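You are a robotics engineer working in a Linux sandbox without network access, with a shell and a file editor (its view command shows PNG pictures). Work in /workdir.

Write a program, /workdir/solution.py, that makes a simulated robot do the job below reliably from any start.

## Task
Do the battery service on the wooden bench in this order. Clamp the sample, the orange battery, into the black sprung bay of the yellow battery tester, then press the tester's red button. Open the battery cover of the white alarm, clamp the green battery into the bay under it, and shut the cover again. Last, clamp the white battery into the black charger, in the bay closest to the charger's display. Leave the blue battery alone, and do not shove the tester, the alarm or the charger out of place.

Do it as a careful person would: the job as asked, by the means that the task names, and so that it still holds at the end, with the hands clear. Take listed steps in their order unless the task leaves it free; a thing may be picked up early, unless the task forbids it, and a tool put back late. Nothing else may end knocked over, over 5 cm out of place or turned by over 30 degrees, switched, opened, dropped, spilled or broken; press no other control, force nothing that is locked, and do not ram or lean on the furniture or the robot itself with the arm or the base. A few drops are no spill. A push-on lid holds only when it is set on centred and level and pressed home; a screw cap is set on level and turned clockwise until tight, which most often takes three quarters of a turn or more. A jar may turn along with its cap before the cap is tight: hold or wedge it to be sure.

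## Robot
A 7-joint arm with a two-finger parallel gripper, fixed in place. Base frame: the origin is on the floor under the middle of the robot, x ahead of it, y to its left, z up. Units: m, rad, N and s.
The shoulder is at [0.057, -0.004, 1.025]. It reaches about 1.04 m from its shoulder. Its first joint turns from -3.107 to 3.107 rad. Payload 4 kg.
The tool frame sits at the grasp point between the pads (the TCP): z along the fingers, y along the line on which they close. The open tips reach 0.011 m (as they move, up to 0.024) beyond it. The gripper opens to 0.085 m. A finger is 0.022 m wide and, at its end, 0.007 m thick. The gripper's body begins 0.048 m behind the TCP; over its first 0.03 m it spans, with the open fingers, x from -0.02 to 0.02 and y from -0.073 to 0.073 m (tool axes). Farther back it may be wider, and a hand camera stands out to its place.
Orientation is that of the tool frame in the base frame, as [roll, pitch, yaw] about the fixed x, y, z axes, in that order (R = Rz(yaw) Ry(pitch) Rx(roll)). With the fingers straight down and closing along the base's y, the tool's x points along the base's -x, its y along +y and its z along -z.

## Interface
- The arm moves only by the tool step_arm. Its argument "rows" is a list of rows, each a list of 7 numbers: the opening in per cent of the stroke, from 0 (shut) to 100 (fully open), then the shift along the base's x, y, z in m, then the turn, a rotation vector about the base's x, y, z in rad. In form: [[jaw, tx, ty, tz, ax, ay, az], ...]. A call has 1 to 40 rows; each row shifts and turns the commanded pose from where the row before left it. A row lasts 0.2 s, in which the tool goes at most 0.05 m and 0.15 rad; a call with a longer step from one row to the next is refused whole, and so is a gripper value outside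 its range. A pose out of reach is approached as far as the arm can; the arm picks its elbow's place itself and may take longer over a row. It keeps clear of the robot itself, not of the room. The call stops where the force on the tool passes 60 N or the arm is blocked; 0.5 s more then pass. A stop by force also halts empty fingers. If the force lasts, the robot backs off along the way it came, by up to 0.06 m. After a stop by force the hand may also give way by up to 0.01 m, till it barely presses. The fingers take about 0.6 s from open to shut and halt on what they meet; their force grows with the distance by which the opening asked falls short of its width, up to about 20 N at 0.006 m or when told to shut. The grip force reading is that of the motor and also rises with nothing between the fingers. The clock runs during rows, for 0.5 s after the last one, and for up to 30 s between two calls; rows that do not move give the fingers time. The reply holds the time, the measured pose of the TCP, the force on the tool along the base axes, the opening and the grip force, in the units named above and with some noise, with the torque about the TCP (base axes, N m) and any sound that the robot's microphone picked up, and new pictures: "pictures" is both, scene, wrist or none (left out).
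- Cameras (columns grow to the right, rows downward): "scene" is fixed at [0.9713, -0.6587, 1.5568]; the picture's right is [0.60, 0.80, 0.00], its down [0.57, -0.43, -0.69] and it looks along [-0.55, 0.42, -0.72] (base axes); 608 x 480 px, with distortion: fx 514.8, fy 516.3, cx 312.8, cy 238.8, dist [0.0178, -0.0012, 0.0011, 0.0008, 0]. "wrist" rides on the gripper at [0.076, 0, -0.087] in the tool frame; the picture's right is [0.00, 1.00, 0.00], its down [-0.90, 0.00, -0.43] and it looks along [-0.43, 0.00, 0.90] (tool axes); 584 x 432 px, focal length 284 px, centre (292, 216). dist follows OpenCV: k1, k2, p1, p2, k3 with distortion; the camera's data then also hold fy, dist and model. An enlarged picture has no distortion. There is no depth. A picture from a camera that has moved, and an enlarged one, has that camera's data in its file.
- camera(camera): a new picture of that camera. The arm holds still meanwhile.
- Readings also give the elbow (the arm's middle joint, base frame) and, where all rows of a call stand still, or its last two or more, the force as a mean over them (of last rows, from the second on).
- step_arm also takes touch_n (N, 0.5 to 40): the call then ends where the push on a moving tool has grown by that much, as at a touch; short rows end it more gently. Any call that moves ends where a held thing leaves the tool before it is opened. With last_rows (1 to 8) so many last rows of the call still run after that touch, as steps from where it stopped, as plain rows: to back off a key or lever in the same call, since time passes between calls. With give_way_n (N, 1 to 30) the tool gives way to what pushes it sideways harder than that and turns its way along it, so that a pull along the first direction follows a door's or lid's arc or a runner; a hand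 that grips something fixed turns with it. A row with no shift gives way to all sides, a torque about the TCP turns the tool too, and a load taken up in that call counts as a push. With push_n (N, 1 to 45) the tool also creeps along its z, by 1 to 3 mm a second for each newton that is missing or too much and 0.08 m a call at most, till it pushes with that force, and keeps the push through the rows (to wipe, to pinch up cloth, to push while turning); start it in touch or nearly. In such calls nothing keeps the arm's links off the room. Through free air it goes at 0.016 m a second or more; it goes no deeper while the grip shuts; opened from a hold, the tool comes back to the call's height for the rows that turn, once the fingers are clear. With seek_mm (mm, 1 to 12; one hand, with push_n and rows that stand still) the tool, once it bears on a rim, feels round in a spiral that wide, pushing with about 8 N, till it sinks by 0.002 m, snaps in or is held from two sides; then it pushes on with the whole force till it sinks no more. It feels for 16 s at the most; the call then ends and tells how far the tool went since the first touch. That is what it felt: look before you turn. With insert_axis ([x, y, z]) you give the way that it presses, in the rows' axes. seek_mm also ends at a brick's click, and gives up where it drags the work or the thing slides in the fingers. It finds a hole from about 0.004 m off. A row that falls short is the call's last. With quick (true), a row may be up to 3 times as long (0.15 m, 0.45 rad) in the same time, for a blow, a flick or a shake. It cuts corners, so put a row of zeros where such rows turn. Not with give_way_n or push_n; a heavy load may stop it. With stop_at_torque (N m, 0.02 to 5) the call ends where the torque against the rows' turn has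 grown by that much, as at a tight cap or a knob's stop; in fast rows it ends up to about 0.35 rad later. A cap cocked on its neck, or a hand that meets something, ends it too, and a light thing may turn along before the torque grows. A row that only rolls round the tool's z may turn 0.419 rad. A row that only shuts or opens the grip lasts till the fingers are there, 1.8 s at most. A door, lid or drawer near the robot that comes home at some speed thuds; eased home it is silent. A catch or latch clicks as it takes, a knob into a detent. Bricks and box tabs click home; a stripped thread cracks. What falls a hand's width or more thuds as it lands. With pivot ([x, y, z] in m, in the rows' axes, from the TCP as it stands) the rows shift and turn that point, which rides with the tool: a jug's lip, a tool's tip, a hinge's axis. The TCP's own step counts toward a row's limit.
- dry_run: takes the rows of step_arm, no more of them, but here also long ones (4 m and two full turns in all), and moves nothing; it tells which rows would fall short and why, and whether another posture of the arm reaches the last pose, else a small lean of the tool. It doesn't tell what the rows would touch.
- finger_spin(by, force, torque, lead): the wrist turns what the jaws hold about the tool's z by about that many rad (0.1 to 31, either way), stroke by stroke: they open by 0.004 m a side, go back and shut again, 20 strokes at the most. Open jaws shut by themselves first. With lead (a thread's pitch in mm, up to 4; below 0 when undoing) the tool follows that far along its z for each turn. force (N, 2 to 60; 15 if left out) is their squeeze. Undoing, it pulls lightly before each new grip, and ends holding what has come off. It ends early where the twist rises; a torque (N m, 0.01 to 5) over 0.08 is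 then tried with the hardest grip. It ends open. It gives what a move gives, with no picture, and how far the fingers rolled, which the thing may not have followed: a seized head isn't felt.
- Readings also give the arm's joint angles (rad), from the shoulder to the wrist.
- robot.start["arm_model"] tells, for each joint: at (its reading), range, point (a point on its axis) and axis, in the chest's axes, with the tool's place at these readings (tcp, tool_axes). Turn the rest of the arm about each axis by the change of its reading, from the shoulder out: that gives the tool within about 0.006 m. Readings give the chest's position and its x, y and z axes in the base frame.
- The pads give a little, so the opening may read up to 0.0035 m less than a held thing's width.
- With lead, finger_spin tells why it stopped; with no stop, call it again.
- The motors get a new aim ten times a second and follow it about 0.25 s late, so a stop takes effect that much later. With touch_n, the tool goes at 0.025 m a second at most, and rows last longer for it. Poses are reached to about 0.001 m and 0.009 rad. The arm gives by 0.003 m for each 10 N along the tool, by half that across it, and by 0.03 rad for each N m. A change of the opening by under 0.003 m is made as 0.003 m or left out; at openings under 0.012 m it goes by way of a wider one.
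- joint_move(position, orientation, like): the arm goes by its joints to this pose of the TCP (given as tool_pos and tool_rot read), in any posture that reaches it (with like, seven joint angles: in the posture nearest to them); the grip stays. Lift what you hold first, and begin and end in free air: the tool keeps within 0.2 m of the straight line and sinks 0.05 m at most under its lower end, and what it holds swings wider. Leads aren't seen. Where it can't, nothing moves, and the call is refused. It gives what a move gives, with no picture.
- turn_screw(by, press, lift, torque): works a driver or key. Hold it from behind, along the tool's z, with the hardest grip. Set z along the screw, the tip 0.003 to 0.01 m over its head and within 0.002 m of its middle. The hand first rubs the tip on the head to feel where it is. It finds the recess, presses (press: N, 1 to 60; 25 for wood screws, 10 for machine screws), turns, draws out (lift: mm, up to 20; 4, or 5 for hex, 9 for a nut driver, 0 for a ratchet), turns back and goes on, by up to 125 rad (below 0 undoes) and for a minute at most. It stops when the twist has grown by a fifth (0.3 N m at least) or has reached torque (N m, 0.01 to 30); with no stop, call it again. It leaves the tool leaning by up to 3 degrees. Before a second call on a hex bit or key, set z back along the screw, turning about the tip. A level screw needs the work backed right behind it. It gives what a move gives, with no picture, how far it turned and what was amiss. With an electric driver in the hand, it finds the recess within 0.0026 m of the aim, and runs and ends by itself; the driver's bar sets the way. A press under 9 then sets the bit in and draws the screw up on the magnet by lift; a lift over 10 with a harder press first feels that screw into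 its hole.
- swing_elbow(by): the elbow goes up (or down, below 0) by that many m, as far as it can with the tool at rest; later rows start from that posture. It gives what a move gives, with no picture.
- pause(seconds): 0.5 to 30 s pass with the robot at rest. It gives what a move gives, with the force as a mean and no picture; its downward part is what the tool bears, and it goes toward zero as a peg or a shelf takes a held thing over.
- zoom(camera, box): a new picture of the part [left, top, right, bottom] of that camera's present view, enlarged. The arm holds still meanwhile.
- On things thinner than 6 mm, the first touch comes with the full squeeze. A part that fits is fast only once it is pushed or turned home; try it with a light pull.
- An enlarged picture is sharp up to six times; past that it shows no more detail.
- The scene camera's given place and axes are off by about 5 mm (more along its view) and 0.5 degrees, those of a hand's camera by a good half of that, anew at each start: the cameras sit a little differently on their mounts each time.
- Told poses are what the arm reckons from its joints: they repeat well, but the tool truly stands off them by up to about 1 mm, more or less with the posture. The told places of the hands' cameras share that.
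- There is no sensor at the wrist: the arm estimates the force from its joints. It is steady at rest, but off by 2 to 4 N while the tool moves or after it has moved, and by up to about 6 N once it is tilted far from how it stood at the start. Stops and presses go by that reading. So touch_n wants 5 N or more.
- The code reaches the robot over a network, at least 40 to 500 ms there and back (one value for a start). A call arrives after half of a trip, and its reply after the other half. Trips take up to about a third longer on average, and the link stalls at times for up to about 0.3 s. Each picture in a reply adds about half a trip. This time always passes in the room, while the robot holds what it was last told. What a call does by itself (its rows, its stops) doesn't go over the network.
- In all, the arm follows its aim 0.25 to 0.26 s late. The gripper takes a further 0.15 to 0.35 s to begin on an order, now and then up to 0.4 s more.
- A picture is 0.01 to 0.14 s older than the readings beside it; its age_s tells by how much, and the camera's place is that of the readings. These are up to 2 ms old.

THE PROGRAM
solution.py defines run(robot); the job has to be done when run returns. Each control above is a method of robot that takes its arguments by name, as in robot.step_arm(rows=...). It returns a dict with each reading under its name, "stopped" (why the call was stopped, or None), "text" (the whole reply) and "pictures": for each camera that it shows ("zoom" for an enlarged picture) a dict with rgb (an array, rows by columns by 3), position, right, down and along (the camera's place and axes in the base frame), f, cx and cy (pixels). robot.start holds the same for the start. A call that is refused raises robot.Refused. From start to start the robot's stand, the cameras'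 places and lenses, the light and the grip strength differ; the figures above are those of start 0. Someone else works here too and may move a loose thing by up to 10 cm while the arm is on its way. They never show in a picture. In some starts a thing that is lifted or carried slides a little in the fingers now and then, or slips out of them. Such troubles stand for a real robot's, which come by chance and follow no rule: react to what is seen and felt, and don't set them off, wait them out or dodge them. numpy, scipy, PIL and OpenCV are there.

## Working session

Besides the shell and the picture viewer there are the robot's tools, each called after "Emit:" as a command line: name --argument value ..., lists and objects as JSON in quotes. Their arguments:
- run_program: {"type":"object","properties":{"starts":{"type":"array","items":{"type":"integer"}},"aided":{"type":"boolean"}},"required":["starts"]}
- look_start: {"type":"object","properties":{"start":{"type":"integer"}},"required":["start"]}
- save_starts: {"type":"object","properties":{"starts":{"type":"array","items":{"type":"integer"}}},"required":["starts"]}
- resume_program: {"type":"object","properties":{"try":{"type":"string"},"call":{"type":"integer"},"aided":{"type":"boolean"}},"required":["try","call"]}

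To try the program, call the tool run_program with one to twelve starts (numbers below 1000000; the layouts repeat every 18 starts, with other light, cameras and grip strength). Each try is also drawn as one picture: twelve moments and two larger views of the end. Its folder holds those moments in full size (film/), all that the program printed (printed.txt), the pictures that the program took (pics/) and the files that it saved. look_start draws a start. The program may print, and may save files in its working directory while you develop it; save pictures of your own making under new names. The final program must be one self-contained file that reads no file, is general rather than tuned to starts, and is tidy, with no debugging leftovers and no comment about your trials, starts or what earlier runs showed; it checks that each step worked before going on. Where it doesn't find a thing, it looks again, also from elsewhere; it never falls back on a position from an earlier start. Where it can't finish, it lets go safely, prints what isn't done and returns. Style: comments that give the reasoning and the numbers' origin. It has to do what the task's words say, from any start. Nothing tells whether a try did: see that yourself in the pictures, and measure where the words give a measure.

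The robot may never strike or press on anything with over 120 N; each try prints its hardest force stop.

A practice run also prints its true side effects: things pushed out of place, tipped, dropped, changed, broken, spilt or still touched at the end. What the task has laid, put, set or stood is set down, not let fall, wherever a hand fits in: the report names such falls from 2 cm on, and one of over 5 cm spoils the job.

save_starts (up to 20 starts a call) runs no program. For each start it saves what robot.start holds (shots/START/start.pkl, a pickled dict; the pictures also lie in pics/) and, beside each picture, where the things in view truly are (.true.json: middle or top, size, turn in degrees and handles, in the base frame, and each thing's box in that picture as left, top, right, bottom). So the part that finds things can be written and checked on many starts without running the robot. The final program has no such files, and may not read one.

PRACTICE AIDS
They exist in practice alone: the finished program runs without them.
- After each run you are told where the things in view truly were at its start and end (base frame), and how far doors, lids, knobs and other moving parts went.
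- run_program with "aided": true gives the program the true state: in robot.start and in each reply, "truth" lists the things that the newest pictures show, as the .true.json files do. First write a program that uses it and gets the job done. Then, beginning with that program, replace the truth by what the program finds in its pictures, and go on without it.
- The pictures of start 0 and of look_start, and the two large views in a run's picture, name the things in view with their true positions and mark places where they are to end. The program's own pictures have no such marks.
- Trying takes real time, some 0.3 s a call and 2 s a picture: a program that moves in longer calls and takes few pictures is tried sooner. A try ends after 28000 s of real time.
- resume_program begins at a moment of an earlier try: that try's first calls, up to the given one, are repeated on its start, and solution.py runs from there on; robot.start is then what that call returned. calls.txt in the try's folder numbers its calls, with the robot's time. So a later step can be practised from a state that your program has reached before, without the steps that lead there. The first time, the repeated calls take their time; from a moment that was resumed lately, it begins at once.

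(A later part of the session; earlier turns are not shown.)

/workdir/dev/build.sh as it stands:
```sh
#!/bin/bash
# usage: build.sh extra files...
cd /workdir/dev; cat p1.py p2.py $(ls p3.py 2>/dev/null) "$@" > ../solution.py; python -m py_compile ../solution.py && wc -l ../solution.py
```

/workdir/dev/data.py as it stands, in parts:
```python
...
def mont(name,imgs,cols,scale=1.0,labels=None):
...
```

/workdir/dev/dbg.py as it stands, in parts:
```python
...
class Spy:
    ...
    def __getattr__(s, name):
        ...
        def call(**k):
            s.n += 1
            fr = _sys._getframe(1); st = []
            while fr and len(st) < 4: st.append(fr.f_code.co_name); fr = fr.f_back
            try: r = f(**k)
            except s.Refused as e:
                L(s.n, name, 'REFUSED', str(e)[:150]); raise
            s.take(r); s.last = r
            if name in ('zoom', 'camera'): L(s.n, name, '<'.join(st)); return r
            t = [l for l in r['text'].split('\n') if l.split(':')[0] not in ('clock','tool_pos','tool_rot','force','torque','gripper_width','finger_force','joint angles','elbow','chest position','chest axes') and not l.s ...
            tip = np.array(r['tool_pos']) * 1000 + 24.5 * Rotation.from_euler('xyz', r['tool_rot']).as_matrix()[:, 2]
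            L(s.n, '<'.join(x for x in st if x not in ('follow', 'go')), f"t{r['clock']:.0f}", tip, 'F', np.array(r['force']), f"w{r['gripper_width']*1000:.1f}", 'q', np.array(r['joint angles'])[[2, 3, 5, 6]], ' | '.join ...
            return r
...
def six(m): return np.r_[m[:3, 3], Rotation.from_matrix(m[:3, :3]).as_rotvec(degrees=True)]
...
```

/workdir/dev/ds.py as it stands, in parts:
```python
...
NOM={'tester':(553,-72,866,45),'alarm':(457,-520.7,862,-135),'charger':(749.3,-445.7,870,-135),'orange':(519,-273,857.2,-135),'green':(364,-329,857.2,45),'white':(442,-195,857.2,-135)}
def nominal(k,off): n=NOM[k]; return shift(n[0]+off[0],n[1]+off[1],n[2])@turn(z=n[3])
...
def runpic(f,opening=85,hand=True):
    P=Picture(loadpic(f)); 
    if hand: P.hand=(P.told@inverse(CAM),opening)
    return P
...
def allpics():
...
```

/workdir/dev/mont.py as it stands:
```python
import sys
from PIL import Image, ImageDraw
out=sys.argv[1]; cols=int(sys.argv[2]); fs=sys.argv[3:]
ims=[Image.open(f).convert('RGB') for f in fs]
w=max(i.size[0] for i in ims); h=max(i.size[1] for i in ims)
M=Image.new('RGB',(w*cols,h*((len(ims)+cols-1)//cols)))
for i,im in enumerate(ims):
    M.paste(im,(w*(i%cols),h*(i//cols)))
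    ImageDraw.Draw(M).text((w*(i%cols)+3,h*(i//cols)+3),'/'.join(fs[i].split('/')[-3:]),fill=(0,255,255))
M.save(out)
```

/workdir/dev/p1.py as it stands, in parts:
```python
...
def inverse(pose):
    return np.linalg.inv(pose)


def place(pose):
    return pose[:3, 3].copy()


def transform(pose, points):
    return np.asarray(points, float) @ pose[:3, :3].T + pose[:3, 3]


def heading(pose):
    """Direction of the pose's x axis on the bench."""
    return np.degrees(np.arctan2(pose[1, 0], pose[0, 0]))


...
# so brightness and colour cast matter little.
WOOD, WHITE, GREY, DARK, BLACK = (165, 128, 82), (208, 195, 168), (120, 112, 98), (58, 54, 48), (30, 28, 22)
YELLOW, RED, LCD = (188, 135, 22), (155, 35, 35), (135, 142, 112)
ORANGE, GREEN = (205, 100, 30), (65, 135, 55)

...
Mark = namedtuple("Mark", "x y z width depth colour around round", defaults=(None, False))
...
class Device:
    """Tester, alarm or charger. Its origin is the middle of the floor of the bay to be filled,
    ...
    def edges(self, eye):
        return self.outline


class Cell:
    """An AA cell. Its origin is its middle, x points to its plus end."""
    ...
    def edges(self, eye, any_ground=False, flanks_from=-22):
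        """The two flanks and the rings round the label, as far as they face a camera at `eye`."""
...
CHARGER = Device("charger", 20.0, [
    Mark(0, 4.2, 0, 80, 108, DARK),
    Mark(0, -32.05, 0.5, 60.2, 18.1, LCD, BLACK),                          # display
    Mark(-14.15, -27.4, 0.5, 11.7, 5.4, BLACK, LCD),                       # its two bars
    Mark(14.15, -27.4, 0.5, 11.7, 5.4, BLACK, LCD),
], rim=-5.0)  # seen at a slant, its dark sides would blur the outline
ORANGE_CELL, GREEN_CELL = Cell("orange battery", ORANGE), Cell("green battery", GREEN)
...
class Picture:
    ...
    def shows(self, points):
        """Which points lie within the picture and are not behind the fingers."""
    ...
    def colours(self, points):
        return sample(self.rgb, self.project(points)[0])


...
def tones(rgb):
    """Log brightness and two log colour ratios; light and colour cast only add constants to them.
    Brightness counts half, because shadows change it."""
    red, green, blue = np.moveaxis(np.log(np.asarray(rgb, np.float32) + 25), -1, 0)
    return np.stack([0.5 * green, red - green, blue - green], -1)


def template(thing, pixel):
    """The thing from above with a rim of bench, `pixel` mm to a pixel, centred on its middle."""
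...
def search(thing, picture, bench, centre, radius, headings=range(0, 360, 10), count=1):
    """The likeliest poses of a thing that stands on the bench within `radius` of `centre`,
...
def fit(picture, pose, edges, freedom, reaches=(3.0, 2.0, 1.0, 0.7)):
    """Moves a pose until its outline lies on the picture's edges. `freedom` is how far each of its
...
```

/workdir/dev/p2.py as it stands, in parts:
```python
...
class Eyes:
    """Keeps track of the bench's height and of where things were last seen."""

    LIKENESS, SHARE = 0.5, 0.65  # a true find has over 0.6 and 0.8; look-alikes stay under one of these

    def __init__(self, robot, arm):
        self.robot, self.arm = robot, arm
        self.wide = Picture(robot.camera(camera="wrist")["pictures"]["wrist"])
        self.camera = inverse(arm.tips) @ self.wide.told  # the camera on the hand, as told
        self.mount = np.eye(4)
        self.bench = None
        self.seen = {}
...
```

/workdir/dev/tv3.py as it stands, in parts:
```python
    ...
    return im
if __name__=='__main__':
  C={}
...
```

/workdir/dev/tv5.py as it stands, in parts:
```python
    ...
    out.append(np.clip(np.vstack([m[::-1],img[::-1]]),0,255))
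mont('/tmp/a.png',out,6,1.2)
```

```bash
cd /workdir/dev; cat > tv7.py <<'E'
from ds import *
P=runpic('../runs/010_start0/pics/041_zoom.png'); th=CHARGER; t=nominal('charger',(0,0))
t,q=fit(P,t,th.edges(0),(3,3,0,0,0,4),(5,3,2,1)); print(six(t),q)
pixel=th.size/70; pat=template(th,pixel); r,c=pat.shape[:2]
x,y=np.meshgrid((np.arange(c)-c//2)*pixel,(np.arange(r)-r//2)*pixel)
g=tones(P.colours(transform(t,np.stack([x,y,0*x],-1)+th.middle)))
pat-=pat.mean((0,1)); g-=g.mean((0,1))
print(2*(pat*g).sum()/((pat**2).sum()+(g**2).sum()), (pat**2).mean((0,1))*1000,(g**2).mean((0,1))*1000,(pat*g).mean((0,1))*1000)
for hs in (range(0,360,10),range(5,360,10),[heading(t)]): 
    l,p=search(th,P,850,transform(t,th.middle),25,hs)[0]; print(l,six(inverse(t)@p))
mont('/tmp/a.png',[np.clip(128+300*a[::-1],0,255) for a in (pat,g)],2,6)
E
python tv7.py
```

```text
[ 746.59 -442.55  870.     -0.     -0.   -134.79] 0.9651162790697675
0.4932163 [14.92  0.9   1.52] [66.75  0.41  1.65] [19.4   0.45  1.4 ]
0.4707830846309662 [ 2.33  0.01  0.    0.    0.   -5.21]
0.5161098837852478 [-0.02  0.    0.    0.    0.   -0.21]
0.5159532427787781 [-0.  0.  0.  0.  0.  0.]
```

View /tmp/a.png

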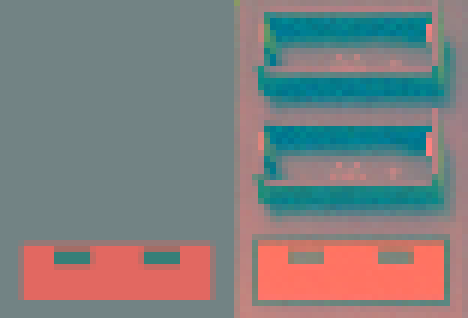

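```bash
cd /workdir/dev; cat > tv8.py <<'E'
from ds import *
import sys,time
cv2.setNumThreads(1)
PICS=list(allpics())
def evalu(k,th,wide=True,nw=25):
    W=[];Z=[];F=[]; n=0
    for f,P,off in PICS:
        t=nominal(k,off); b=th.marks[0]
        x,y=np.meshgrid(np.linspace(-b.width/2,b.width/2,7)+b.x,np.linspace(-b.depth/2,b.depth/2,7)+b.y); pts=np.stack([x,y,0*x+b.z],-1)
        vis=P.shows(transform(t,pts)).mean(); mid=transform(t,th.middle)
        if P.f<400:
            n+=1
            if not wide or (vis<0.97 and n%5): continue
            h=P.pose[2,3]-850; c=transform(P.pose,(0,0,h)); r=search(th,P,850,c,1.3*h,count=4)
            ok=[np.linalg.norm(transform(p,th.middle)-mid)<20 for l,p in r]
            if vis>0.97: W.append((round(r[ok.index(True)][0],2),ok.index(True)) if any(ok) else (0,9,f))
            F.append(round(max([l for (l,p),o in zip(r,ok) if not o]),2))
        elif vis>0.97:
            l,p=search(th,P,850,mid,25)[0]; Z.append(round(l,2))
    print(k,'wide',sorted(W,key=lambda a:a[0])[:6],'zoom',sorted(Z)[:4],np.median(Z),'false',sorted(F)[::-1][:5],flush=True)
def mk(fl):
    def tones(rgb):
        red, green, blue = np.moveaxis(np.log(np.asarray(rgb, np.float32) + fl), -1, 0)
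        return np.stack([0.5 * green, red - green, blue - green], -1)
    p1.tones=tones
if __name__=='__main__':
  fl=int(sys.argv[1]); mk(fl)
  for rim in (-3,7):
    th=Device("charger", 20.0, [Mark(0, 4.2, 0, 80, 108, DARK),Mark(0,0,4,58,24,(28,26,22)),Mark(0,36,4,58,24,(28,26,22)),Mark(0, -32.05, 0.5, 64, 22, BLACK),
        Mark(0, -32.05, 0.5, 60.2, 18.1, (150,150,115), BLACK),Mark(-14.15, -27.4, 0.5, 11.7, 5.4, BLACK, LCD), Mark(14.15, -27.4, 0.5, 11.7, 5.4, BLACK, LCD)], rim=rim)
    t0=time.time(); print(fl,rim); evalu('charger',th); print(time.time()-t0)
E
(python tv8.py 50 > /tmp/o1 &  python tv8.py 90 > /tmp/o2; wait); cat /tmp/o1 /tmp/o2
```

```text
90 -3
charger wide [(0.61, 0), (0.63, 0), (0.67, 0), (0.71, 0)] zoom [0.59, 0.6, 0.63, 0.64] 0.67 false [0.63, 0.62, 0.61, 0.6, 0.6]
11.038950443267822
90 7
charger wide [(0, 9, '../runs/010_start0/pics/049_wrist.png'), (0.65, 0), (0.66, 0), (0.71, 0)] zoom [0.61, 0.62, 0.62, 0.69] 0.76 false [0.66, 0.66, 0.6, 0.55, 0.53]
10.657219171524048
```

```bash
cd /workdir/dev; cat /tmp/o1; ls -la /tmp/o1; python tv8.py 50; python mont.py /tmp/b.png 2 ../runs/010_start0/pics/049_wrist.png ../runs/009_start13/pics/070_wrist.png
```

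```text
-rw-r--r-- 1 agent agent 0 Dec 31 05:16 /tmp/o1
50 -3
charger wide [(0.62, 0), (0.64, 0), (0.67, 0), (0.7, 0)] zoom [0.58, 0.6, 0.61, 0.63] 0.655 false [0.63, 0.62, 0.62, 0.61, 0.6]
10.546942472457886
50 7
charger wide [(0, 9, '../runs/010_start0/pics/049_wrist.png'), (0.65, 0), (0.66, 0), (0.7, 0)] zoom [0.61, 0.62, 0.62, 0.68] 0.75 false [0.67, 0.66, 0.6, 0.55, 0.54]
10.532190084457397
```

View /tmp/b.png

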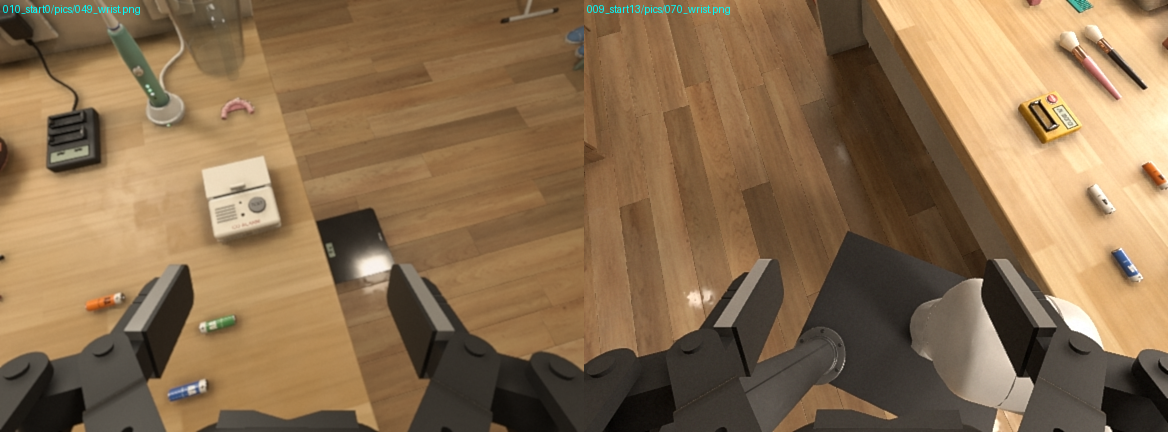

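```bash
cd /workdir/dev; python - <<'E'
s=open('p1.py').read()
s=s.replace('''    Mark(0, 4.2, 0, 80, 108, DARK),
    Mark(0, -32.05, 0.5, 60.2, 18.1, LCD, BLACK),                          # display
''','''    Mark(0, 4.2, 0, 80, 108, DARK),
    Mark(0, 0, 4, 58, 24, BLACK), Mark(0, 36, 4, 58, 24, BLACK),           # the two bays
    Mark(0, -32.05, 0.5, 64, 22, BLACK),                                   # display frame
    Mark(0, -32.05, 0.5, 60.2, 18.1, LCD, BLACK),
''').replace("], rim=-5.0)","], rim=-2.0)").replace("np.float32) + 25)","np.float32) + 50)").replace("(135, 142, 112)","(148, 149, 116)").replace("(58, 54, 48)","(62, 57, 47)")
s=s.replace("ORANGE, GREEN = (205, 100, 30), (65, 135, 55)","ORANGE, GREEN, BLUE = (200, 98, 28), (72, 125, 58), (50, 80, 150)")
open('p1.py','w').write(s)
s=open('p2.py').read()
s=s.replace("LIKENESS, SHARE = 0.5, 0.65","LIKENESS, SHARE = 0.45, 0.65")
open('p2.py','w').write(s)
E
./build.sh dbg.py t2.py
cat > tv9.py <<'E'
from ds import *
NOM['blue']=(350,-244,857.2,45)
out={k:[] for k in ('orange','green','white','blue')}
for f,P,off in allpics():
    for k in out:
        t=nominal(k,off); x,y=np.meshgrid(np.linspace(-20,-4,9),np.linspace(-3,3,5))
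        if P.f<400 and k!='blue' or P.shows(transform(t,[[-30,-15,0],[30,15,0],[-30,15,0],[30,-15,0]])).mean()<1: continue
        th=TH.get(k) or Cell('blue',BLUE)
        l,t=search(th,P,850,place(t),15,range(5,360,10))[0]
        c=np.median(P.colours(transform(t,np.stack([x,y,0*x+6],-1))).reshape(-1,3),0)
        x,y=np.meshgrid(np.linspace(-20,20,9),[-16,16]); w=np.median(P.colours(transform(t,np.stack([x,y,0*x-7],-1))).reshape(-1,3),0)
        out[k].append(np.r_[tones(c),tones(c)-tones(w),c])
np.set_printoptions(precision=2,suppress=True)
for k,v in out.items(): print(k,len(v),np.median(v,0),'\n     ',np.std(v,0))
for c in (ORANGE,GREEN,WHITE,BLUE,WOOD): print(tones(c))
E
python tv9.py
```

```text
767 ../solution.py
orange 23 [  2.53   0.48  -0.7   -0.07   0.33  -0.43 200.94 107.07  27.12] 
      [ 0.05  0.03  0.07  0.02  0.03  0.06 23.81 15.14  9.49]
green 22 [  2.57  -0.38  -0.4   -0.02  -0.54  -0.14  65.28 120.84  66.28] 
      [ 0.04  0.03  0.03  0.02  0.02  0.01 11.49 15.57  7.83]
white 24 [  2.78   0.04  -0.06   0.21  -0.14   0.2  216.4  209.45 193.2 ] 
      [ 0.04  0.03  0.02  0.02  0.01  0.02 23.63 20.76 20.78]
blue 14 [  2.5   -0.26   0.32  -0.09  -0.44   0.6   64.62  98.46 155.74] 
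      [ 0.05  0.05  0.04  0.02  0.05  0.07 15.21 15.7  21.12]
[ 2.5   0.52 -0.64]
[ 2.58 -0.36 -0.48]
[ 2.75  0.05 -0.12]
[ 2.43 -0.26  0.43]
[ 2.59  0.19 -0.3 ]
```

Emit:
run_program --starts '[0]' --aided true

```text
start 0: the program crashed; ended at 70 s after 34 calls; force stops 0; side effects: none; picture: runs/011_start0/film.png
truly, at the start (base frame, m): rechargeable battery middle [0.519, -0.273, 0.857], turned 135.0 degrees; battery tester bay top [0.553, -0.072, 0.866], turned 45.0 degrees; battery tester test button middle [0.598, -0.081, 0.868], slid to -0.0 (shut 0.0, open 0.002); alarm battery cover middle [0.458, -0.522, 0.882], turned to -0.0 degrees (shut 0.0, open 105.0); rechargeable battery middle [0.364, -0.329, 0.857], turned -45.0 degrees; alarm battery bay top [0.457, -0.521, 0.862], turned -135.0 degrees; rechargeable battery middle [0.442, -0.195, 0.857], turned 135.0 degrees; charger front bay top [0.749, -0.446, 0.87], turned -135.0 degrees; battery tester middle [0.567, -0.087, 0.863], turned 45.0 degrees; blusher brush middle [0.714, -0.134, 0.863], turned 50.0 degrees; rechargeable battery middle [0.35, -0.244, 0.857], turned 135.0 degrees
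truly, at the end (base frame, m): rechargeable battery middle [0.519, -0.273, 0.857], turned 135.0 degrees; battery tester bay top [0.553, -0.072, 0.866], turned 45.0 degrees; battery tester test button middle [0.598, -0.081, 0.868], slid to -0.0 (shut 0.0, open 0.002); alarm battery cover middle [0.458, -0.522, 0.882], turned to -0.0 degrees (shut 0.0, open 105.0); rechargeable battery middle [0.364, -0.329, 0.857], turned -45.0 degrees; alarm battery bay top [0.457, -0.521, 0.862], turned -135.0 degrees; rechargeable battery middle [0.442, -0.195, 0.857], turned 135.0 degrees; charger front bay top [0.749, -0.446, 0.87], turned -135.0 degrees; rechargeable battery middle [0.35, -0.244, 0.857], turned 135.0 degrees; battery tester middle [0.567, -0.087, 0.863], turned 45.0 degrees; alarm test button middle [0.405, -0.5, 0.884], slid to -0.0 (shut 0.0, open 0.002); carbon monoxide alarm middle [0.437, -0.5, 0.866], turned -135.0 degrees; toothbrush head middle [0.656, -0.578, 1.05], turned -135.0 degrees; blusher brush middle [0.714, -0.134, 0.863], turned 50.0 degrees; electric toothbrush power button middle [0.646, -0.569, 0.957], slid to -0.0 (shut 0.0, open 0.002); foundation brush middle [0.757, -0.177, 0.86], turned 50.0 degrees
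truly, parts that move: battery tester test button slides from 0 (shut) to 2 (open) mm: -0 at the start, -0 to -0 on the way, -0 at the end; alarm battery cover turns from 0 (shut) to 105 (open) degrees: -0 at the start, -0 to -0 on the way, -0 at the end; battery tester bay spring slides from 0 (shut) to 2 (open) mm: -0 at the start, -0 to -0 on the way, -0 at the end; alarm test button slides from 0 (shut) to 2 (open) mm: -0 at the start, -0 to -0 on the way, -0 at the end; steriliser box start button slides from 0 (shut) to 2 (open) mm: -0 at the start, -0 to -0 on the way, -0 at the end; brush washer ribbed disc turns from 0 (shut) to 360 (open) degrees: -0 at the start, -0 to -0 on the way, -0 at the end; electric toothbrush power button slides from 0 (shut) to 2 (open) mm: -0 at the start, -0 to -0 on the way, -0 at the end
cal [ 1.  -1.  -1.9  0.1 -0.1 -0.1] 849.4 13
Traceback (most recent call last):
  File "solution.py", line 764, in run
    eyes.survey([ALARM, CHARGER, ORANGE_CELL, GREEN_CELL, WHITE_CELL]); print('survey', robot.n, robot.last['clock'])
                                                                                                 ~~~~~~~~~~^^^^^^^^^
KeyError: 'clock'
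```

```bash
cd /workdir/dev; sed -i 's/s.take(r); s.last = r$/s.take(r)/; s/^            t = \[l for l in r/            s.last = r\n&/' dbg.py; ./build.sh dbg.py t2.py; grep -n "s.last" dbg.py
```

```text
768 ../solution.py
26:            s.last = r
```

Emit:
run_program --starts '[0]' --aided true

```text
start 0: the program crashed; ended at 264 s after 224 calls; force stops 0; side effects: none; picture: runs/012_start0/film.png
truly, at the start (base frame, m): rechargeable battery middle [0.519, -0.273, 0.857], turned 135.0 degrees; battery tester bay top [0.553, -0.072, 0.866], turned 45.0 degrees; battery tester test button middle [0.598, -0.081, 0.868], slid to -0.0 (shut 0.0, open 0.002); alarm battery cover middle [0.458, -0.522, 0.882], turned to -0.0 degrees (shut 0.0, open 105.0); rechargeable battery middle [0.364, -0.329, 0.857], turned -45.0 degrees; alarm battery bay top [0.457, -0.521, 0.862], turned -135.0 degrees; rechargeable battery middle [0.442, -0.195, 0.857], turned 135.0 degrees; charger front bay top [0.749, -0.446, 0.87], turned -135.0 degrees; battery tester middle [0.567, -0.087, 0.863], turned 45.0 degrees; blusher brush middle [0.714, -0.134, 0.863], turned 50.0 degrees; rechargeable battery middle [0.35, -0.244, 0.857], turned 135.0 degrees
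truly, at the end (base frame, m): rechargeable battery middle [0.555, -0.071, 0.873], turned -45.0 degrees; battery tester bay top [0.554, -0.071, 0.866], turned 45.0 degrees; battery tester test button middle [0.6, -0.08, 0.868], slid to -0.0 (shut 0.0, open 0.002); alarm battery cover middle [0.458, -0.522, 0.882], turned to -0.0 degrees (shut 0.0, open 105.0); rechargeable battery middle [0.364, -0.329, 0.857], turned -45.0 degrees; alarm battery bay top [0.457, -0.521, 0.862], turned -135.0 degrees; rechargeable battery middle [0.75, -0.447, 0.883], turned 133.0 degrees; charger front bay top [0.749, -0.446, 0.87], turned -135.0 degrees; charger front bay spring middle [0.767, -0.428, 0.876], slid to -0.0 (shut 0.0, open 0.002); charger rear bay spring middle [0.792, -0.452, 0.876], slid to -0.0 (shut 0.0, open 0.002); battery charger middle [0.753, -0.449, 0.865], turned -135.0 degrees; brush washer ribbed disc middle [0.877, -0.333, 0.894], turned to -0.0 degrees (shut 0.0, open 360.0); brush washer middle [0.868, -0.324, 0.898], turned -135.0 degrees; battery charger cord middle [0.868, -0.529, 0.86]; electric toothbrush middle [0.657, -0.58, 0.937], turned -135.0 degrees; toothbrush charger middle [0.657, -0.58, 0.866], turned -135.0 degrees
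truly, parts that move: battery tester test button slides from 0 (shut) to 2 (open) mm: -0 at the start, -0 to 2 on the way, -0 at the end; alarm battery cover turns from 0 (shut) to 105 (open) degrees: -0 at the start, -0 to -0 on the way, -0 at the end; battery tester bay spring slides from 0 (shut) to 2 (open) mm: -0 at the start, -0 to -0 on the way, -0 at the end; alarm test button slides from 0 (shut) to 2 (open) mm: -0 at the start, -0 to -0 on the way, -0 at the end; steriliser box start button slides from 0 (shut) to 2 (open) mm: -0 at the start, -0 to -0 on the way, -0 at the end; brush washer ribbed disc turns from 0 (shut) to 360 (open) degrees: -0 at the start, -0 to -0 on the way, -0 at the end; electric toothbrush power button slides from 0 (shut) to 2 (open) mm: -0 at the start, -0 to -0 on the way, -0 at the end; brush washer power button slides from 0 (shut) to 2 (open) mm: -0 at the start, -0 to -0 on the way, -0 at the end
cal [ 0.9 -1.  -1.9  0.1 -0.1 -0.1] 849.3 13
survey 34 70.6
touch -1.7 850.8 849.3
tester (array([0., 0., 7.]), -45.0, 90)
touch -1.5 851.0 849.3
Traceback (most recent call last):
  File "solution.py", line 767, in run
    pick(robot, arm, eyes, cell); inhand(robot, arm, eyes, cell); lay(robot, arm, eyes, cell, dev); clamp(robot, arm, eyes, cell, dev)
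                                                                                                    ~~~~~^^^^^^^^^^^^^^^^^^^^^^^^^^^^^
  File "solution.py", line 735, in clamp
    old = eyes.seen[dev]; bay = eyes.find(dev, 50, eyes.bench + 60); eyes.zoom(place(bay), 70)
                                ~~~~~~~~~^^^^^^^^^^^^^^^^^^^^^^^^^^
  File "solution.py", line 644, in find
    raise Trouble(f"the {thing.name} is never where it was just seen")
<run_path>.Trouble: the charger is never where it was just seen
```

```bash
cd /workdir/runs/012_start0; awk 'NR>60' log.txt | grep -v "search\|settle" | cut -c1-200 | head -230
```

```text
      fit [ 443.7 -194.6  856.5] -134.9 0.64
22 zoom zoom<measure<scan<survey
23 zoom zoom<measure<scan<survey
      fit [766.3 -87.7 856.5] 47.8 0.36
24 travel<lookouts<survey t60 [ 386.  -194.  1144.7] F [ 1.3  0.6 -0.8] w85.3 q [0.  1.7 1.2 0. ] 
25 camera picture<lookouts<survey<run
26 zoom zoom<measure<scan<survey
      fit [ 456.3 -524.9  861.3] -140.0 0.49
      fit [ 458.2 -520.5  861.3] -135.0 0.96
      ERR alarm [ 1.2  0.5 -0.7] 0.0
27 zoom zoom<measure<scan<survey
28 zoom zoom<measure<scan<survey
      fit [ 265.8 -137.2  869.3] 45.0 0.28
      fit [ 264.8 -138.1  869.3] 45.1 0.28
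29 zoom zoom<measure<scan<survey
30 zoom zoom<measure<scan<survey
      fit [ 364.9 -329.1  856.5] 44.9 0.96
      ERR green battery [ 0.9 -0.1 -0.5] -0.1
31 zoom zoom<measure<scan<survey
      fit [ 442.5 -194.3  856.5] -134.9 0.92
      ERR white battery [ 0.5  0.7 -0.5] 0.1
32 travel<lookouts<survey t71 [ 464.  -239.8 1145.6] F [-0.6 -0.3  0. ] w85.3 q [0.  1.9 0.6 0. ] 
33 camera picture<lookouts<survey<run
34 zoom zoom<measure<scan<survey
      fit [ 750.3 -445.3  869.3] -134.8 1.0
      fit [ 750.3 -445.3  869.3] -134.8 1.0
      ERR charger [ 1.3  0.7 -0.7] 0.2
35 travel<find<pick t78 [ 550.1 -244.1  900.9] F [-0.5  0.6 -1.4] w85.3 q [-0.4  1.3  1.2 -2.1] 
36 zoom zoom<measure<find<pick
      fit [ 521.  -272.1  856.5] -134.9 0.99
      ERR orange battery [ 2.   0.9 -0.5] 0.1
37 grip<pick<run<<module> t80 [ 549.9 -244.2  901.2] F [-0.2  0.6 -1.4] w24.5 q [-0.4  1.3  1.2 -2.1] mean force: [-0.53, 0.61, -1.4]
38 pick<run t81 [ 528.  -265.7  870.5] F [ 0.8  0.6 -0.7] w24.5 q [-0.4  1.3  1.2 -2.2] 
39 zoom zoom<measure<pick<run
      fit [ 520.9 -272.1  856.5] -134.9 0.96
      ERR orange battery [ 1.9  0.9 -0.5] 0.1
43 pick<run t85 [ 527.6 -265.6  854. ] F [-1.2  0.  -0.2] w24.5 q [-0.3  1.4  1.2 -2.2] 
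44 pick<run t87 [ 527.4 -265.4  850.8] F [-1.8  0.1  1. ] w24.0 q [-0.3  1.4  1.1 -2.2] stopped in row 8: the force on the tool changed by as much as was asked; the commanded pose now lies on the row'
TOUCH rel [-0.2  0.1  1.7 -0.1  0.1  0.1] abs 850.8431697929831
48 grip<pick<run<<module> t91 [ 527.2 -264.7  853.5] F [ 0.2  0.4 -1. ] w14.5 q [-0.3  1.4  1.1 -2.2] mean force: [0.19, 0.39, -1.01]
49 rise<pick t92 [ 527.  -264.9  898.6] F [-1.8  0.9 -0.1] w14.5 q [-0.3  1.3  1.3 -2.1] 
50 zoom zoom<inhand<run<<module>
      fit [ 521.  -272.1  902.6] -135.0 0.92
      fit [ 520.7 -272.4  904.3] -135.0 0.94
INHAND [-0.1  0.8  0.   0.   0.   0. ] 0.92 [ 0.3  0.8  1.7 -0.   0.6  0. ] 0.94 truth (array([2. , 0. , 0.4]), 135.0, 90)
51 travel<find<lay t99 [ 540.8 -115.   915.4] F [-0.2 -0.5 -1.9] w14.5 q [-1.2  1.5  1.4  0.4] 
52 zoom zoom<measure<find<lay
      fit [553.8 -71.7 865.3] 45.0 0.91
      fit [553.8 -71.7 865.3] 45.0 0.91
      ERR tester [ 0.8  0.3 -0.7] 0.0
53 zoom zoom<inhand<lay<run
      fit [ 549.3 -107.4  917.8] 45.0 0.8
      fit [ 550.2 -106.5  920.2] 45.0 0.92
INHAND [ 1.4 -0.6  0.   0.  -0.   0. ] 0.8 [ 2.4 -0.7  2.6  0.  -0.6  0. ] 0.92 truth (array([ 1.4, -0.1,  1.2]), -46.0, 98)
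LAY lift 0 lean 2.9999999999998015
54 lay<run t101 [543.7 -80.4 906. ] F [ 0.8  0.7 -2.9] w14.5 q [-1.1  1.5  1.4  0.3] 
58 lay<run t106 [543.3 -81.4 876.3] F [-0.8 -0.3 -0.8] w14.5 q [-1.1  1.5  1.3  0.3] 
  off [-1.4 -0.1  0.2]
59 zoom zoom<lay<run<<module>
  down (array([-2.1,  0.7, 13. ]), -46.0, 101) [-0.8  0.4  0.7  0.   0.  -0. ]
60 lay<run t107 [546.4 -79.1 876.2] F [-1.2 -1.2 -0.4] w14.5 q [-1.1  1.5  1.3  0.3] 
61 zoom zoom<lay<run<<module>
  slid (array([ 0.7,  0.7, 13. ]), -46.0, 101) [-0.1 -0.3  0.7  0.   0.  -0. ]
62 grip<lay<run<<module> t109 [546.4 -79.  876.2] F [-1.1 -0.9 -0.9] w19.2 q [-1.1  1.5  1.3  0.3] mean force: [-1.04, -0.94, -0.71]
63 lay<run t110 [547.4 -77.7 906.5] F [-0.3  1.6 -1.5] w19.2 q [-1.1  1.5  1.4  0.3] 
64 travel<find<clamp t112 [ 539.6 -115.   914.3] F [-0.5  0.8 -1. ] w19.2 q [-1.2  1.5  1.3  0.4] 
65 zoom zoom<measure<find<clamp
      fit [555.3 -71.4 865.3] 45.0 0.99
      fit [555.3 -71.4 865.3] 45.0 0.99
      ERR tester [ 1.3  0.6 -0.7] 0.0
66 zoom zoom<clamp<run<<module>
  laid (array([ 0.7,  0.7, 13. ]), -46.0, 101) moved [ 1.2 -0.8  0.   0.   0.  -0. ]
67 grip<clamp<run<<module> t113 [ 539.8 -115.   914.3] F [-0.8  1.5 -1.5] w6.0 q [-1.2  1.5  1.3  0.4] mean force: [-0.64, 1.3, -1.35]
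68 clamp<run t114 [548.9 -77.9 900.8] F [-0.3  0.2 -0.1] w6.0 q [-1.1  1.5  1.3  0.3] 
72 clamp<run<<module><_run_code t118 [549.4 -77.5 889.9] F [ 0.6  0.6 -0.6] w6.0 q [-1.1  1.5  1.3  0.3] 
   press [ 0.5 -0.2 11.1 -0.1 -0.1 -0. ] F [ 0.8 -0.  -0.6]
73 clamp<run<<module><_run_code t119 [549.2 -77.3 888.1] F [-0.4  0.9  1.1] w6.0 q [-1.1  1.5  1.3  0.3] 
   press [ 0.5  0.1  9.3 -0.1 -0.1 -0. ] F [0.4 0.9 1.1]
74 clamp<run<<module><_run_code t120 [549.2 -76.7 887.5] F [0.2 1.8 5. ] w6.5 q [-1.1  1.5  1.3  0.3] 
   press [ 1.   0.6  8.7 -0.2 -0.1 -0. ] F [1.4 1.1 5. ]
75 clamp<run<<module><_run_code t122 [548.8 -77.  885.4] F [0.6 0.8 7.5] w6.7 q [-1.1  1.5  1.3  0.3] 
   press [ 0.5  0.6  6.6 -0.2 -0.1 -0.2] F [1.  0.1 7.5]
76 clamp<run<<module><_run_code t123 [549.1 -77.5 883. ] F [-0.6  0.   8.2] w7.3 q [-1.1  1.5  1.3  0.3] 
   press [ 0.3  0.   4.2 -0.3 -0.1 -0.4] F [-0.4  0.4  8.2]
77 clamp<run<<module><_run_code t124 [548.6 -77.8 879.9] F [-0.7  0.7  8.4] w7.3 q [-1.1  1.5  1.3  0.3] 
   press [-0.2  0.2  1.1 -0.3 -0.1 -0.2] F [0.  1.  8.4]
78 clamp<run<<module><_run_code t125 [548.8 -77.8 878.7] F [-2.2  0.8 11.7] w7.5 q [-1.1  1.5  1.3  0.3] 
   press [-0.1  0.  -0.1 -0.3 -0.   0.2] F [-1.   2.1 11.7]
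79 clamp<run<<module><_run_code t126 [549.  -77.6 876.9] F [-3.   1.  14.6] w8.0 q [-1.1  1.5  1.3  0.3] 
   press [ 0.2  0.  -1.9 -0.3 -0.   0.3] F [-1.4  2.8 14.6]
80 clamp<run<<module><_run_code t128 [549.3 -77.6 876.4] F [-4.1  1.1 20.3] w8.5 q [-1.1  1.5  1.2  0.3] 
   press [ 0.4 -0.1 -2.4 -0.4 -0.   0.2] F [-2.1  3.7 20.3]
81 rise<clamp t130 [549.1 -77.3 926.4] F [-0.4 -0.1 -1.2] w6.0 q [-1.2  1.5  1.4  0.3] 
82 travel<find<clamp t131 [ 541.5 -115.   915. ] F [-0.3  0.9 -1.1] w6.0 q [-1.2  1.5  1.4  0.4] 
83 zoom zoom<measure<find<clamp
      fit [555.9 -71.3 865.3] 44.9 1.0
      fit [555.9 -71.3 865.3] 44.9 1.0
      ERR tester [ 0.9  0.7 -0.7] -0.1
84 zoom zoom<clamp<run<<module>
  pressed (array([0., 0., 7.]), -45.0, 90) moved [ 0.5 -0.4  0.   0.   0.  -0.2]
85 grip<button<run<<module> t133 [ 541.6 -114.9  915.1] F [-0.4  0.9 -1.2] w0.0 q [-1.2  1.5  1.4  0.4] mean force: [-0.48, 0.94, -1.07]
86 button<run t134 [601.8 -79.1 898.7] F [-0.3  0.5 -0.2] w0.0 q [-1.1  1.3  1.4  0.4] 
90 button<run<<module><_run_code t138 [602.  -80.3 872.1] F [-1.5  0.8  0.9] w0.0 q [-1.1  1.3  1.3  0.4] 
91 zoom zoom<button<run<<module>
   button [   0.3   -0.7    2.8 -360.    -0.2   -0.1] F [-0.5  1.6  0.9] {}
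92 button<run<<module><_run_code t139 [602.2 -80.5 869.6] F [-0.4  0.9  0.7] w0.0 q [-1.1  1.3  1.3  0.4] 
93 zoom zoom<button<run<<module>
   button [   0.3   -1.     0.3 -360.    -0.2   -0.1] F [0.4 0.9 0.7] {}
94 button<run<<module><_run_code t140 [602.4 -80.4 869.3] F [0.5 0.8 1.6] w0.0 q [-1.1  1.3  1.3  0.4] 
95 zoom zoom<button<run<<module>
   button [   0.5   -1.    -0.  -360.    -0.2   -0.1] F [0.9 0.2 1.6] {}
96 button<run<<module><_run_code t140 [602.2 -80.2 868. ] F [0.5 0.4 2.5] w0.0 q [-1.1  1.3  1.3  0.4] heard: click
97 zoom zoom<button<run<<module>
   button [   0.5   -0.7   -1.3 -360.    -0.2   -0.1] F [ 0.6 -0.1  2.5] {}
98 button<run<<module><_run_code t141 [602.1 -80.4 867.5] F [-0.3  0.8  3.6] w0.0 q [-1.1  1.3  1.3  0.4] 
99 zoom zoom<button<run<<module>
   button [   0.3   -0.8   -1.8 -360.    -0.2   -0.1] F [0.4 0.8 3.6] {}
100 button<run<<module><_run_code t142 [602.2 -80.4 867.4] F [-0.8  0.6  6.1] w0.0 q [-1.1  1.3  1.3  0.4] 
101 zoom zoom<button<run<<module>
   button [   0.4   -0.9   -1.9 -360.    -0.2   -0.1] F [-0.1  1.   6.1] {}
102 button<run<<module><_run_code t143 [602.2 -80.4 867.3] F [-1.4  0.6  7.8] w0.0 q [-1.1  1.3  1.3  0.4] 
103 zoom zoom<button<run<<module>
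   button [ 0.4 -0.9 -2.  -0.1  0.2  0.1] F [-0.6  1.4  7.8] {}
104 button<run<<module><_run_code t144 [602.3 -80.4 867.2] F [-3.2  0.6 11.8] w0.0 q [-1.1  1.3  1.3  0.3] 
105 zoom zoom<button<run<<module>
   button [ 0.4 -0.9 -2.1 -0.4  0.2  0.3] F [-1.8  2.7 11.8] {}
106 button<run<<module><_run_code t145 [602.5 -80.4 867.2] F [-3.2  0.6 13. ] w0.0 q [-1.1  1.3  1.3  0.3] 
107 zoom zoom<button<run<<module>
   button [ 0.6 -1.1 -2.1 -0.5  0.2  0.3] F [-1.8  2.7 13. ] {}
108 button<run<<module><_run_code t146 [602.6 -80.3 867.1] F [-2.5 -0.1 16. ] w0.0 q [-1.1  1.3  1.3  0.3] 
109 zoom zoom<button<run<<module>
   button [ 0.7 -1.1 -2.2 -0.6  0.1  0.4] F [-1.8  1.7 16. ] {}
110 rise<button t148 [602.1 -79.9 918.3] F [ 0.1 -0.6 -0.9] w0.0 q [-1.1  1.3  1.4  0.4] 
111 travel<find<button t150 [ 541.8 -114.6  915.4] F [-0.8  0.3 -2. ] w0.0 q [-1.2  1.5  1.3  0.4] 
112 zoom zoom<measure<find<button
      fit [555.5 -70.7 865.3] 44.8 1.0
      fit [555.5 -70.7 865.3] 44.8 1.0
      ERR tester [ 1.5  0.3 -0.7] -0.2
{'name': 'battery tester test button', 'centre': [0.6, -0.08, 0.868], 'handles': [[0.6, -0.08, 0.87]], 'moves': 'slides', 'axis': [0.0, 0.0, -1.0], 'now': -0.0, 'shut_open': [0.0, 0.002]}
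113 travel<find<pick t157 [ 471.  -166.3  900.9] F [0.1 0.2 0.2] w0.0 q [-0.4  1.7  1.  -2.2] 
114 zoom zoom<measure<find<pick
      fit [ 443.5 -194.3  856.5] -134.9 0.94
      ERR white battery [ 1.5  0.7 -0.5] 0.1
115 grip<pick<run<<module> t159 [ 471.  -166.4  901.3] F [0.1 0.2 0.5] w24.0 q [-0.4  1.7  1.  -2.2] mean force: [0.11, 0.08, 0.45]
116 pick<run t160 [ 450.1 -187.3  870.3] F [-1.5  0.   0. ] w24.0 q [-0.4  1.7  1.  -2.3] 
117 zoom zoom<measure<pick<run
      fit [ 443.1 -194.2  856.5] -134.9 0.95
      ERR white battery [ 1.1  0.8 -0.5] 0.1
121 pick<run t164 [ 449.6 -187.5  854.2] F [ 0.1 -0.5 -1.4] w24.0 q [-0.3  1.7  1.  -2.3] 
122 pick<run t166 [ 449.6 -187.3  851. ] F [-0.2  0.6 -0.3] w24.0 q [-0.3  1.7  1.  -2.3] stopped in row 8: the force on the tool changed by as much as was asked; the commanded pose now lies on the ro
TOUCH rel [-0.3  0.3  1.5 -0.2  0.   0.1] abs 851.0397896297982
124 grip<pick<run<<module> t168 [ 449.8 -187.5  853. ] F [-1.5  0.  -1.5] w14.5 q [-0.3  1.7  1.  -2.3] mean force: [-1.56, 0.12, -1.42]
125 rise<pick t169 [ 449.6 -187.7  898.1] F [ 0.3 -0.2 -1.9] w14.5 q [-0.3  1.7  1.1 -2.2] 
126 zoom zoom<inhand<run<<module>
      fit [ 443.1 -195.6  902.1] -135.0 0.92
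      fit [ 442.9 -195.7  903. ] -135.0 0.95
INHAND [ 0.7  1.  -0.   0.   0.   0. ] 0.92 [ 0.9  1.   0.9 -0.   0.1  0. ] 0.95 truth (array([ 1.8,  0.5, -0.1]), 135.0, 90)
127 travel<find<lay t173 [ 764.3 -409.8  919.4] F [-0.4  0.2  0. ] w14.5 q [-0.3  0.5  1.2 -1.9] 
128 zoom zoom<measure<find<lay
      fit [ 751.  -445.8  869.3] -134.9 1.0
      fit [ 751.  -445.8  869.3] -134.9 1.0
      ERR charger [ 2.   0.2 -0.7] 0.1
129 zoom zoom<inhand<lay<run
      fit [ 756.3 -417.8  920.7] -130.1 0.89
      fit [ 755.5 -418.3  921.3] -129.7 0.84
INHAND [ 1.3  0.7 -0.  -0.  -0.  -0. ] 0.89 [ 2.   0.6  0.8 -0.   0.9 -0. ] 0.84 truth (array([2.2, 0. , 0.8]), 134.0, 103)
LAY lift 3.1977463508160993 lean 23.852528186237176
130 lay<run t174 [ 760.4 -437.9  910.6] F [-0.1 -0.2 -0.3] w14.5 q [-0.3  0.4  1.2 -2. ] 
134 lay<run t179 [ 760.1 -437.8  883.6] F [-0.7  0.3 -1.3] w14.5 q [-0.3  0.5  1.1 -2. ] 
  off [ 0.7 -0.2  0.2]
135 zoom zoom<lay<run<<module>
  down (array([-2.1,  0.7, 15. ]), 130.0, 101) [ 1.6 -1.3  0.7  0.   0.  -0.1]
136 lay<run t180 [ 758.8 -439.8  883.9] F [-1.  -0.2 -1.5] w14.5 q [-0.3  0.5  1.1 -2. ] 
137 zoom zoom<lay<run<<module>
  slid (array([ 0.7,  0.7, 15. ]), 130.0, 101) [ 1.6 -1.3  0.7  0.   0.  -0.1]
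138 grip<lay<run<<module> t182 [ 758.8 -439.8  884.2] F [-0.7 -1.  -1.2] w18.0 q [-0.3  0.5  1.1 -2. ] mean force: [-0.89, -0.73, -1.4]
139 lay<run t183 [ 749.  -432.2  911.8] F [-0.4 -0.4  0.6] w18.5 q [-0.3  0.6  1.1 -2. ] 
140 travel<find<clamp t185 [ 764.5 -410.2  918.8] F [ 0.6  1.1 -1.2] w18.5 q [-0.3  0.5  1.2 -1.9] 
141 zoom zoom<measure<find<clamp
142 camera picture<find<clamp<run
143 zoom zoom<measure<scan<find
      fit [ 959.4 -504.5  869.3] -130.6 0.15
      fit [ 964.6 -498.1  869.3] -131.4 0.17
144 zoom zoom<measure<scan<find
145 zoom zoom<measure<scan<find
      fit [ 847.4 -614.3  869.3] -136.5 0.18
      fit [ 851.6 -610.1  869.3] -136.2 0.19
146 travel<find<clamp t188 [ 770.5 -398.2  923.7] F [-1.7  1.3 -0.2] w18.5 q [-0.2  0.4  1.3 -2.1] 
147 zoom zoom<measure<find<clamp
148 camera picture<find<clamp<run
149 zoom zoom<measure<scan<find
      fit [ 959.5 -505.6  869.3] -130.7 0.1
      fit [ 963.3 -504.5  869.3] -121.7 0.07
150 zoom zoom<measure<scan<find
      fit [ 856.6 -606.4  869.3] -136.7 0.17
      fit [ 849.6 -613.   869.3] -135.3 0.15
151 zoom zoom<measure<scan<find
152 travel<find<clamp t191 [ 751.3 -418.2  935.4] F [-1.7 -0.2 -1.1] w18.0 q [-0.5  0.5  1.2 -1.8] 
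153 zoom zoom<measure<find<clamp
154 camera picture<find<clamp<run
155 zoom zoom<measure<scan<find
      fit [ 936.8 -530.8  869.3] -132.6 0.13
      fit [ 938.3 -532.3  869.3] -141.6 0.12
156 zoom zoom<measure<scan<find
      fit [ 858.9 -605.8  869.3] -136.7 0.23
      fit [ 855.1 -604.2  869.3] -126.3 0.16
157 zoom zoom<measure<scan<find
158 travel<lookouts<survey t201 [ 463.4 -238.7 1146.2] F [-0.2 -1.1 -0.4] w18.5 q [-2.3  1.9  0.6 -0.3] 
159 camera picture<lookouts<survey<find
160 zoom zoom<measure<scan<survey
161 zoom zoom<measure<scan<survey
      fit [ 958.9 -511.9  869.3] -130.9 0.03
      fit [ 949.9 -500.3  869.3] -121.7 0.01
162 zoom zoom<measure<scan<survey
163 travel<lookouts<survey t206 [ 292.5 -411.7 1144.4] F [-1.1  0.9 -0.1] w18.5 q [-2.1  1.9  0.8 -0.7] 
164 camera picture<lookouts<survey<find
165 zoom zoom<measure<scan<survey
      fit [ 766.3 -706.1  869.3] -132.0 0.09
      fit [ 767.  -705.8  869.3] -130.8 0.1
166 zoom zoom<measure<scan<survey
      fit [ 243.2 -537.7  869.3] -140.0 0.0
      fit [ 239.2 -532.6  869.3] -123.9 0.16
167 zoom zoom<measure<scan<survey
      fit [ 749.2 -444.8  869.3] -134.9 1.0
      fit [ 749.2 -444.8  869.3] -134.9 1.0
      ERR charger [ 0.2  1.2 -0.7] 0.1
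168 travel<find<clamp t213 [ 763.2 -409.5  919.1] F [ 0.7 -1.1 -1.5] w18.5 q [-0.8  0.4  1.3 -2. ] 
169 zoom zoom<measure<find<clamp
170 camera picture<find<clamp<run
171 zoom zoom<measure<scan<find
```

```bash
cd /workdir/runs/012_start0; ls pics | grep png | tr '\n' ' '; grep -n "zoom" calls.txt | head -40 | tail -22
```

```text
000_scene.png 000_wrist.png 001_wrist.png 005_wrist.png 006_zoom.png 009_zoom.png 012_zoom.png 014_zoom.png 017_zoom.png 020_wrist.png 021_zoom.png 022_zoom.png 023_zoom.png 024_zoom.png 026_zoom.png 027_zoom.png 029_zoom.png 030_zoom.png 032_wrist.png 033_zoom.png 034_zoom.png 036_zoom.png 037_zoom.png 038_zoom.png 039_zoom.png 042_wrist.png 043_zoom.png 046_zoom.png 049_zoom.png 062_zoom.png 065_zoom.png 066_zoom.png 073_zoom.png 075_zoom.png 080_zoom.png 081_zoom.png 100_zoom.png 101_zoom.png 109_zoom.png 111_zoom.png 113_zoom.png 116_zoom.png 118_zoom.png 120_zoom.png 122_zoom.png 124_zoom.png 126_zoom.png 128_zoom.png 132_zoom.png 135_zoom.png 138_zoom.png 148_zoom.png 150_zoom.png 151_zoom.png 158_zoom.png 160_zoom.png 165_zoom.png 166_wrist.png 167_zoom.png 168_zoom.png 169_zoom.png 171_zoom.png 172_wrist.png 173_zoom.png 174_zoom.png 175_zoom.png 177_zoom.png 178_wrist.png 179_zoom.png 180_zoom.png 181_zoom.png 184_wrist.png 185_zoom.png 186_zoom.png 187_zoom.png 189_wrist.png 190_zoom.png 191_zoom.png 192_zoom.png 195_zoom.png 196_wrist.png 197_zoom.png 198_zoom.png 199_zoom.png 201_zoom.png 202_wrist.png 203_zoom.png 204_zoom.png 205_zoom.png 207_zoom.png 208_wrist.png 209_zoom.png 210_zoom.png 211_zoom.png 214_wrist.png 215_zoom.png 216_zoom.png 217_zoom.png 219_wrist.png 220_zoom.png 221_zoom.png 222_zoom.png 224_zoom.png 225_wrist.png 226_zoom.png 228_zoom.png 229_zoom.png 231_zoom.png 232_wrist.png 233_zoom.png 234_zoom.png 235_zoom.png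 237_zoom.png 238_wrist.png 239_zoom.png 240_zoom.png 241_zoom.png 244_wrist.png 245_zoom.png 246_zoom.png 247_zoom.png 249_zoom.png 250_wrist.png 251_zoom.png 252_zoom.png 253_zoom.png 31:31 68.6 s zoom
34:34 71.5 s zoom
36:36 77.9 s zoom
39:39 80.8 s zoom
50:50 91.8 s zoom
52:52 99.3 s zoom
53:53 99.6 s zoom
59:59 105.8 s zoom
61:61 107.1 s zoom
65:65 111.9 s zoom
66:66 112.2 s zoom
83:83 131.3 s zoom
84:84 131.6 s zoom
91:91 137.8 s zoom
93:93 138.7 s zoom
95:95 139.6 s zoom
97:97 140.5 s zoom
99:99 141.4 s zoom
101:101 142.3 s zoom
103:103 143.3 s zoom
105:105 144.2 s zoom
107:107 145.1 s zoom
```

View /workdir/runs/012_start0/film.png

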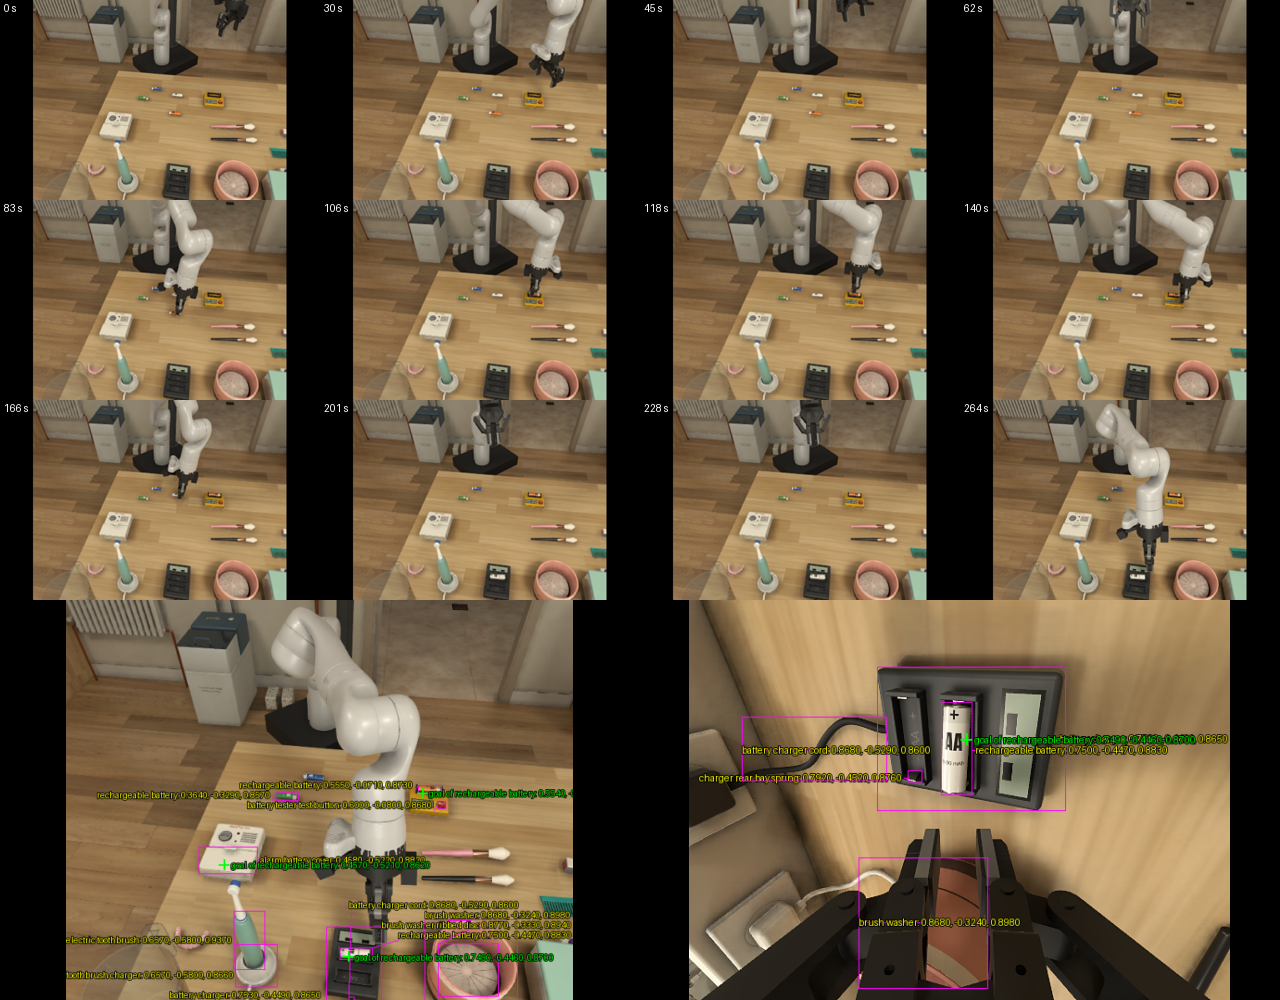

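```bash
cd /workdir/runs/012_start0/pics; python /workdir/dev/mont.py /tmp/b.png 3 062_zoom.png 066_zoom.png 075_zoom.png 081_zoom.png 101_zoom.png 128_zoom.png 148_zoom.png 151_zoom.png 160_zoom.png
```

```text
(no output)
```

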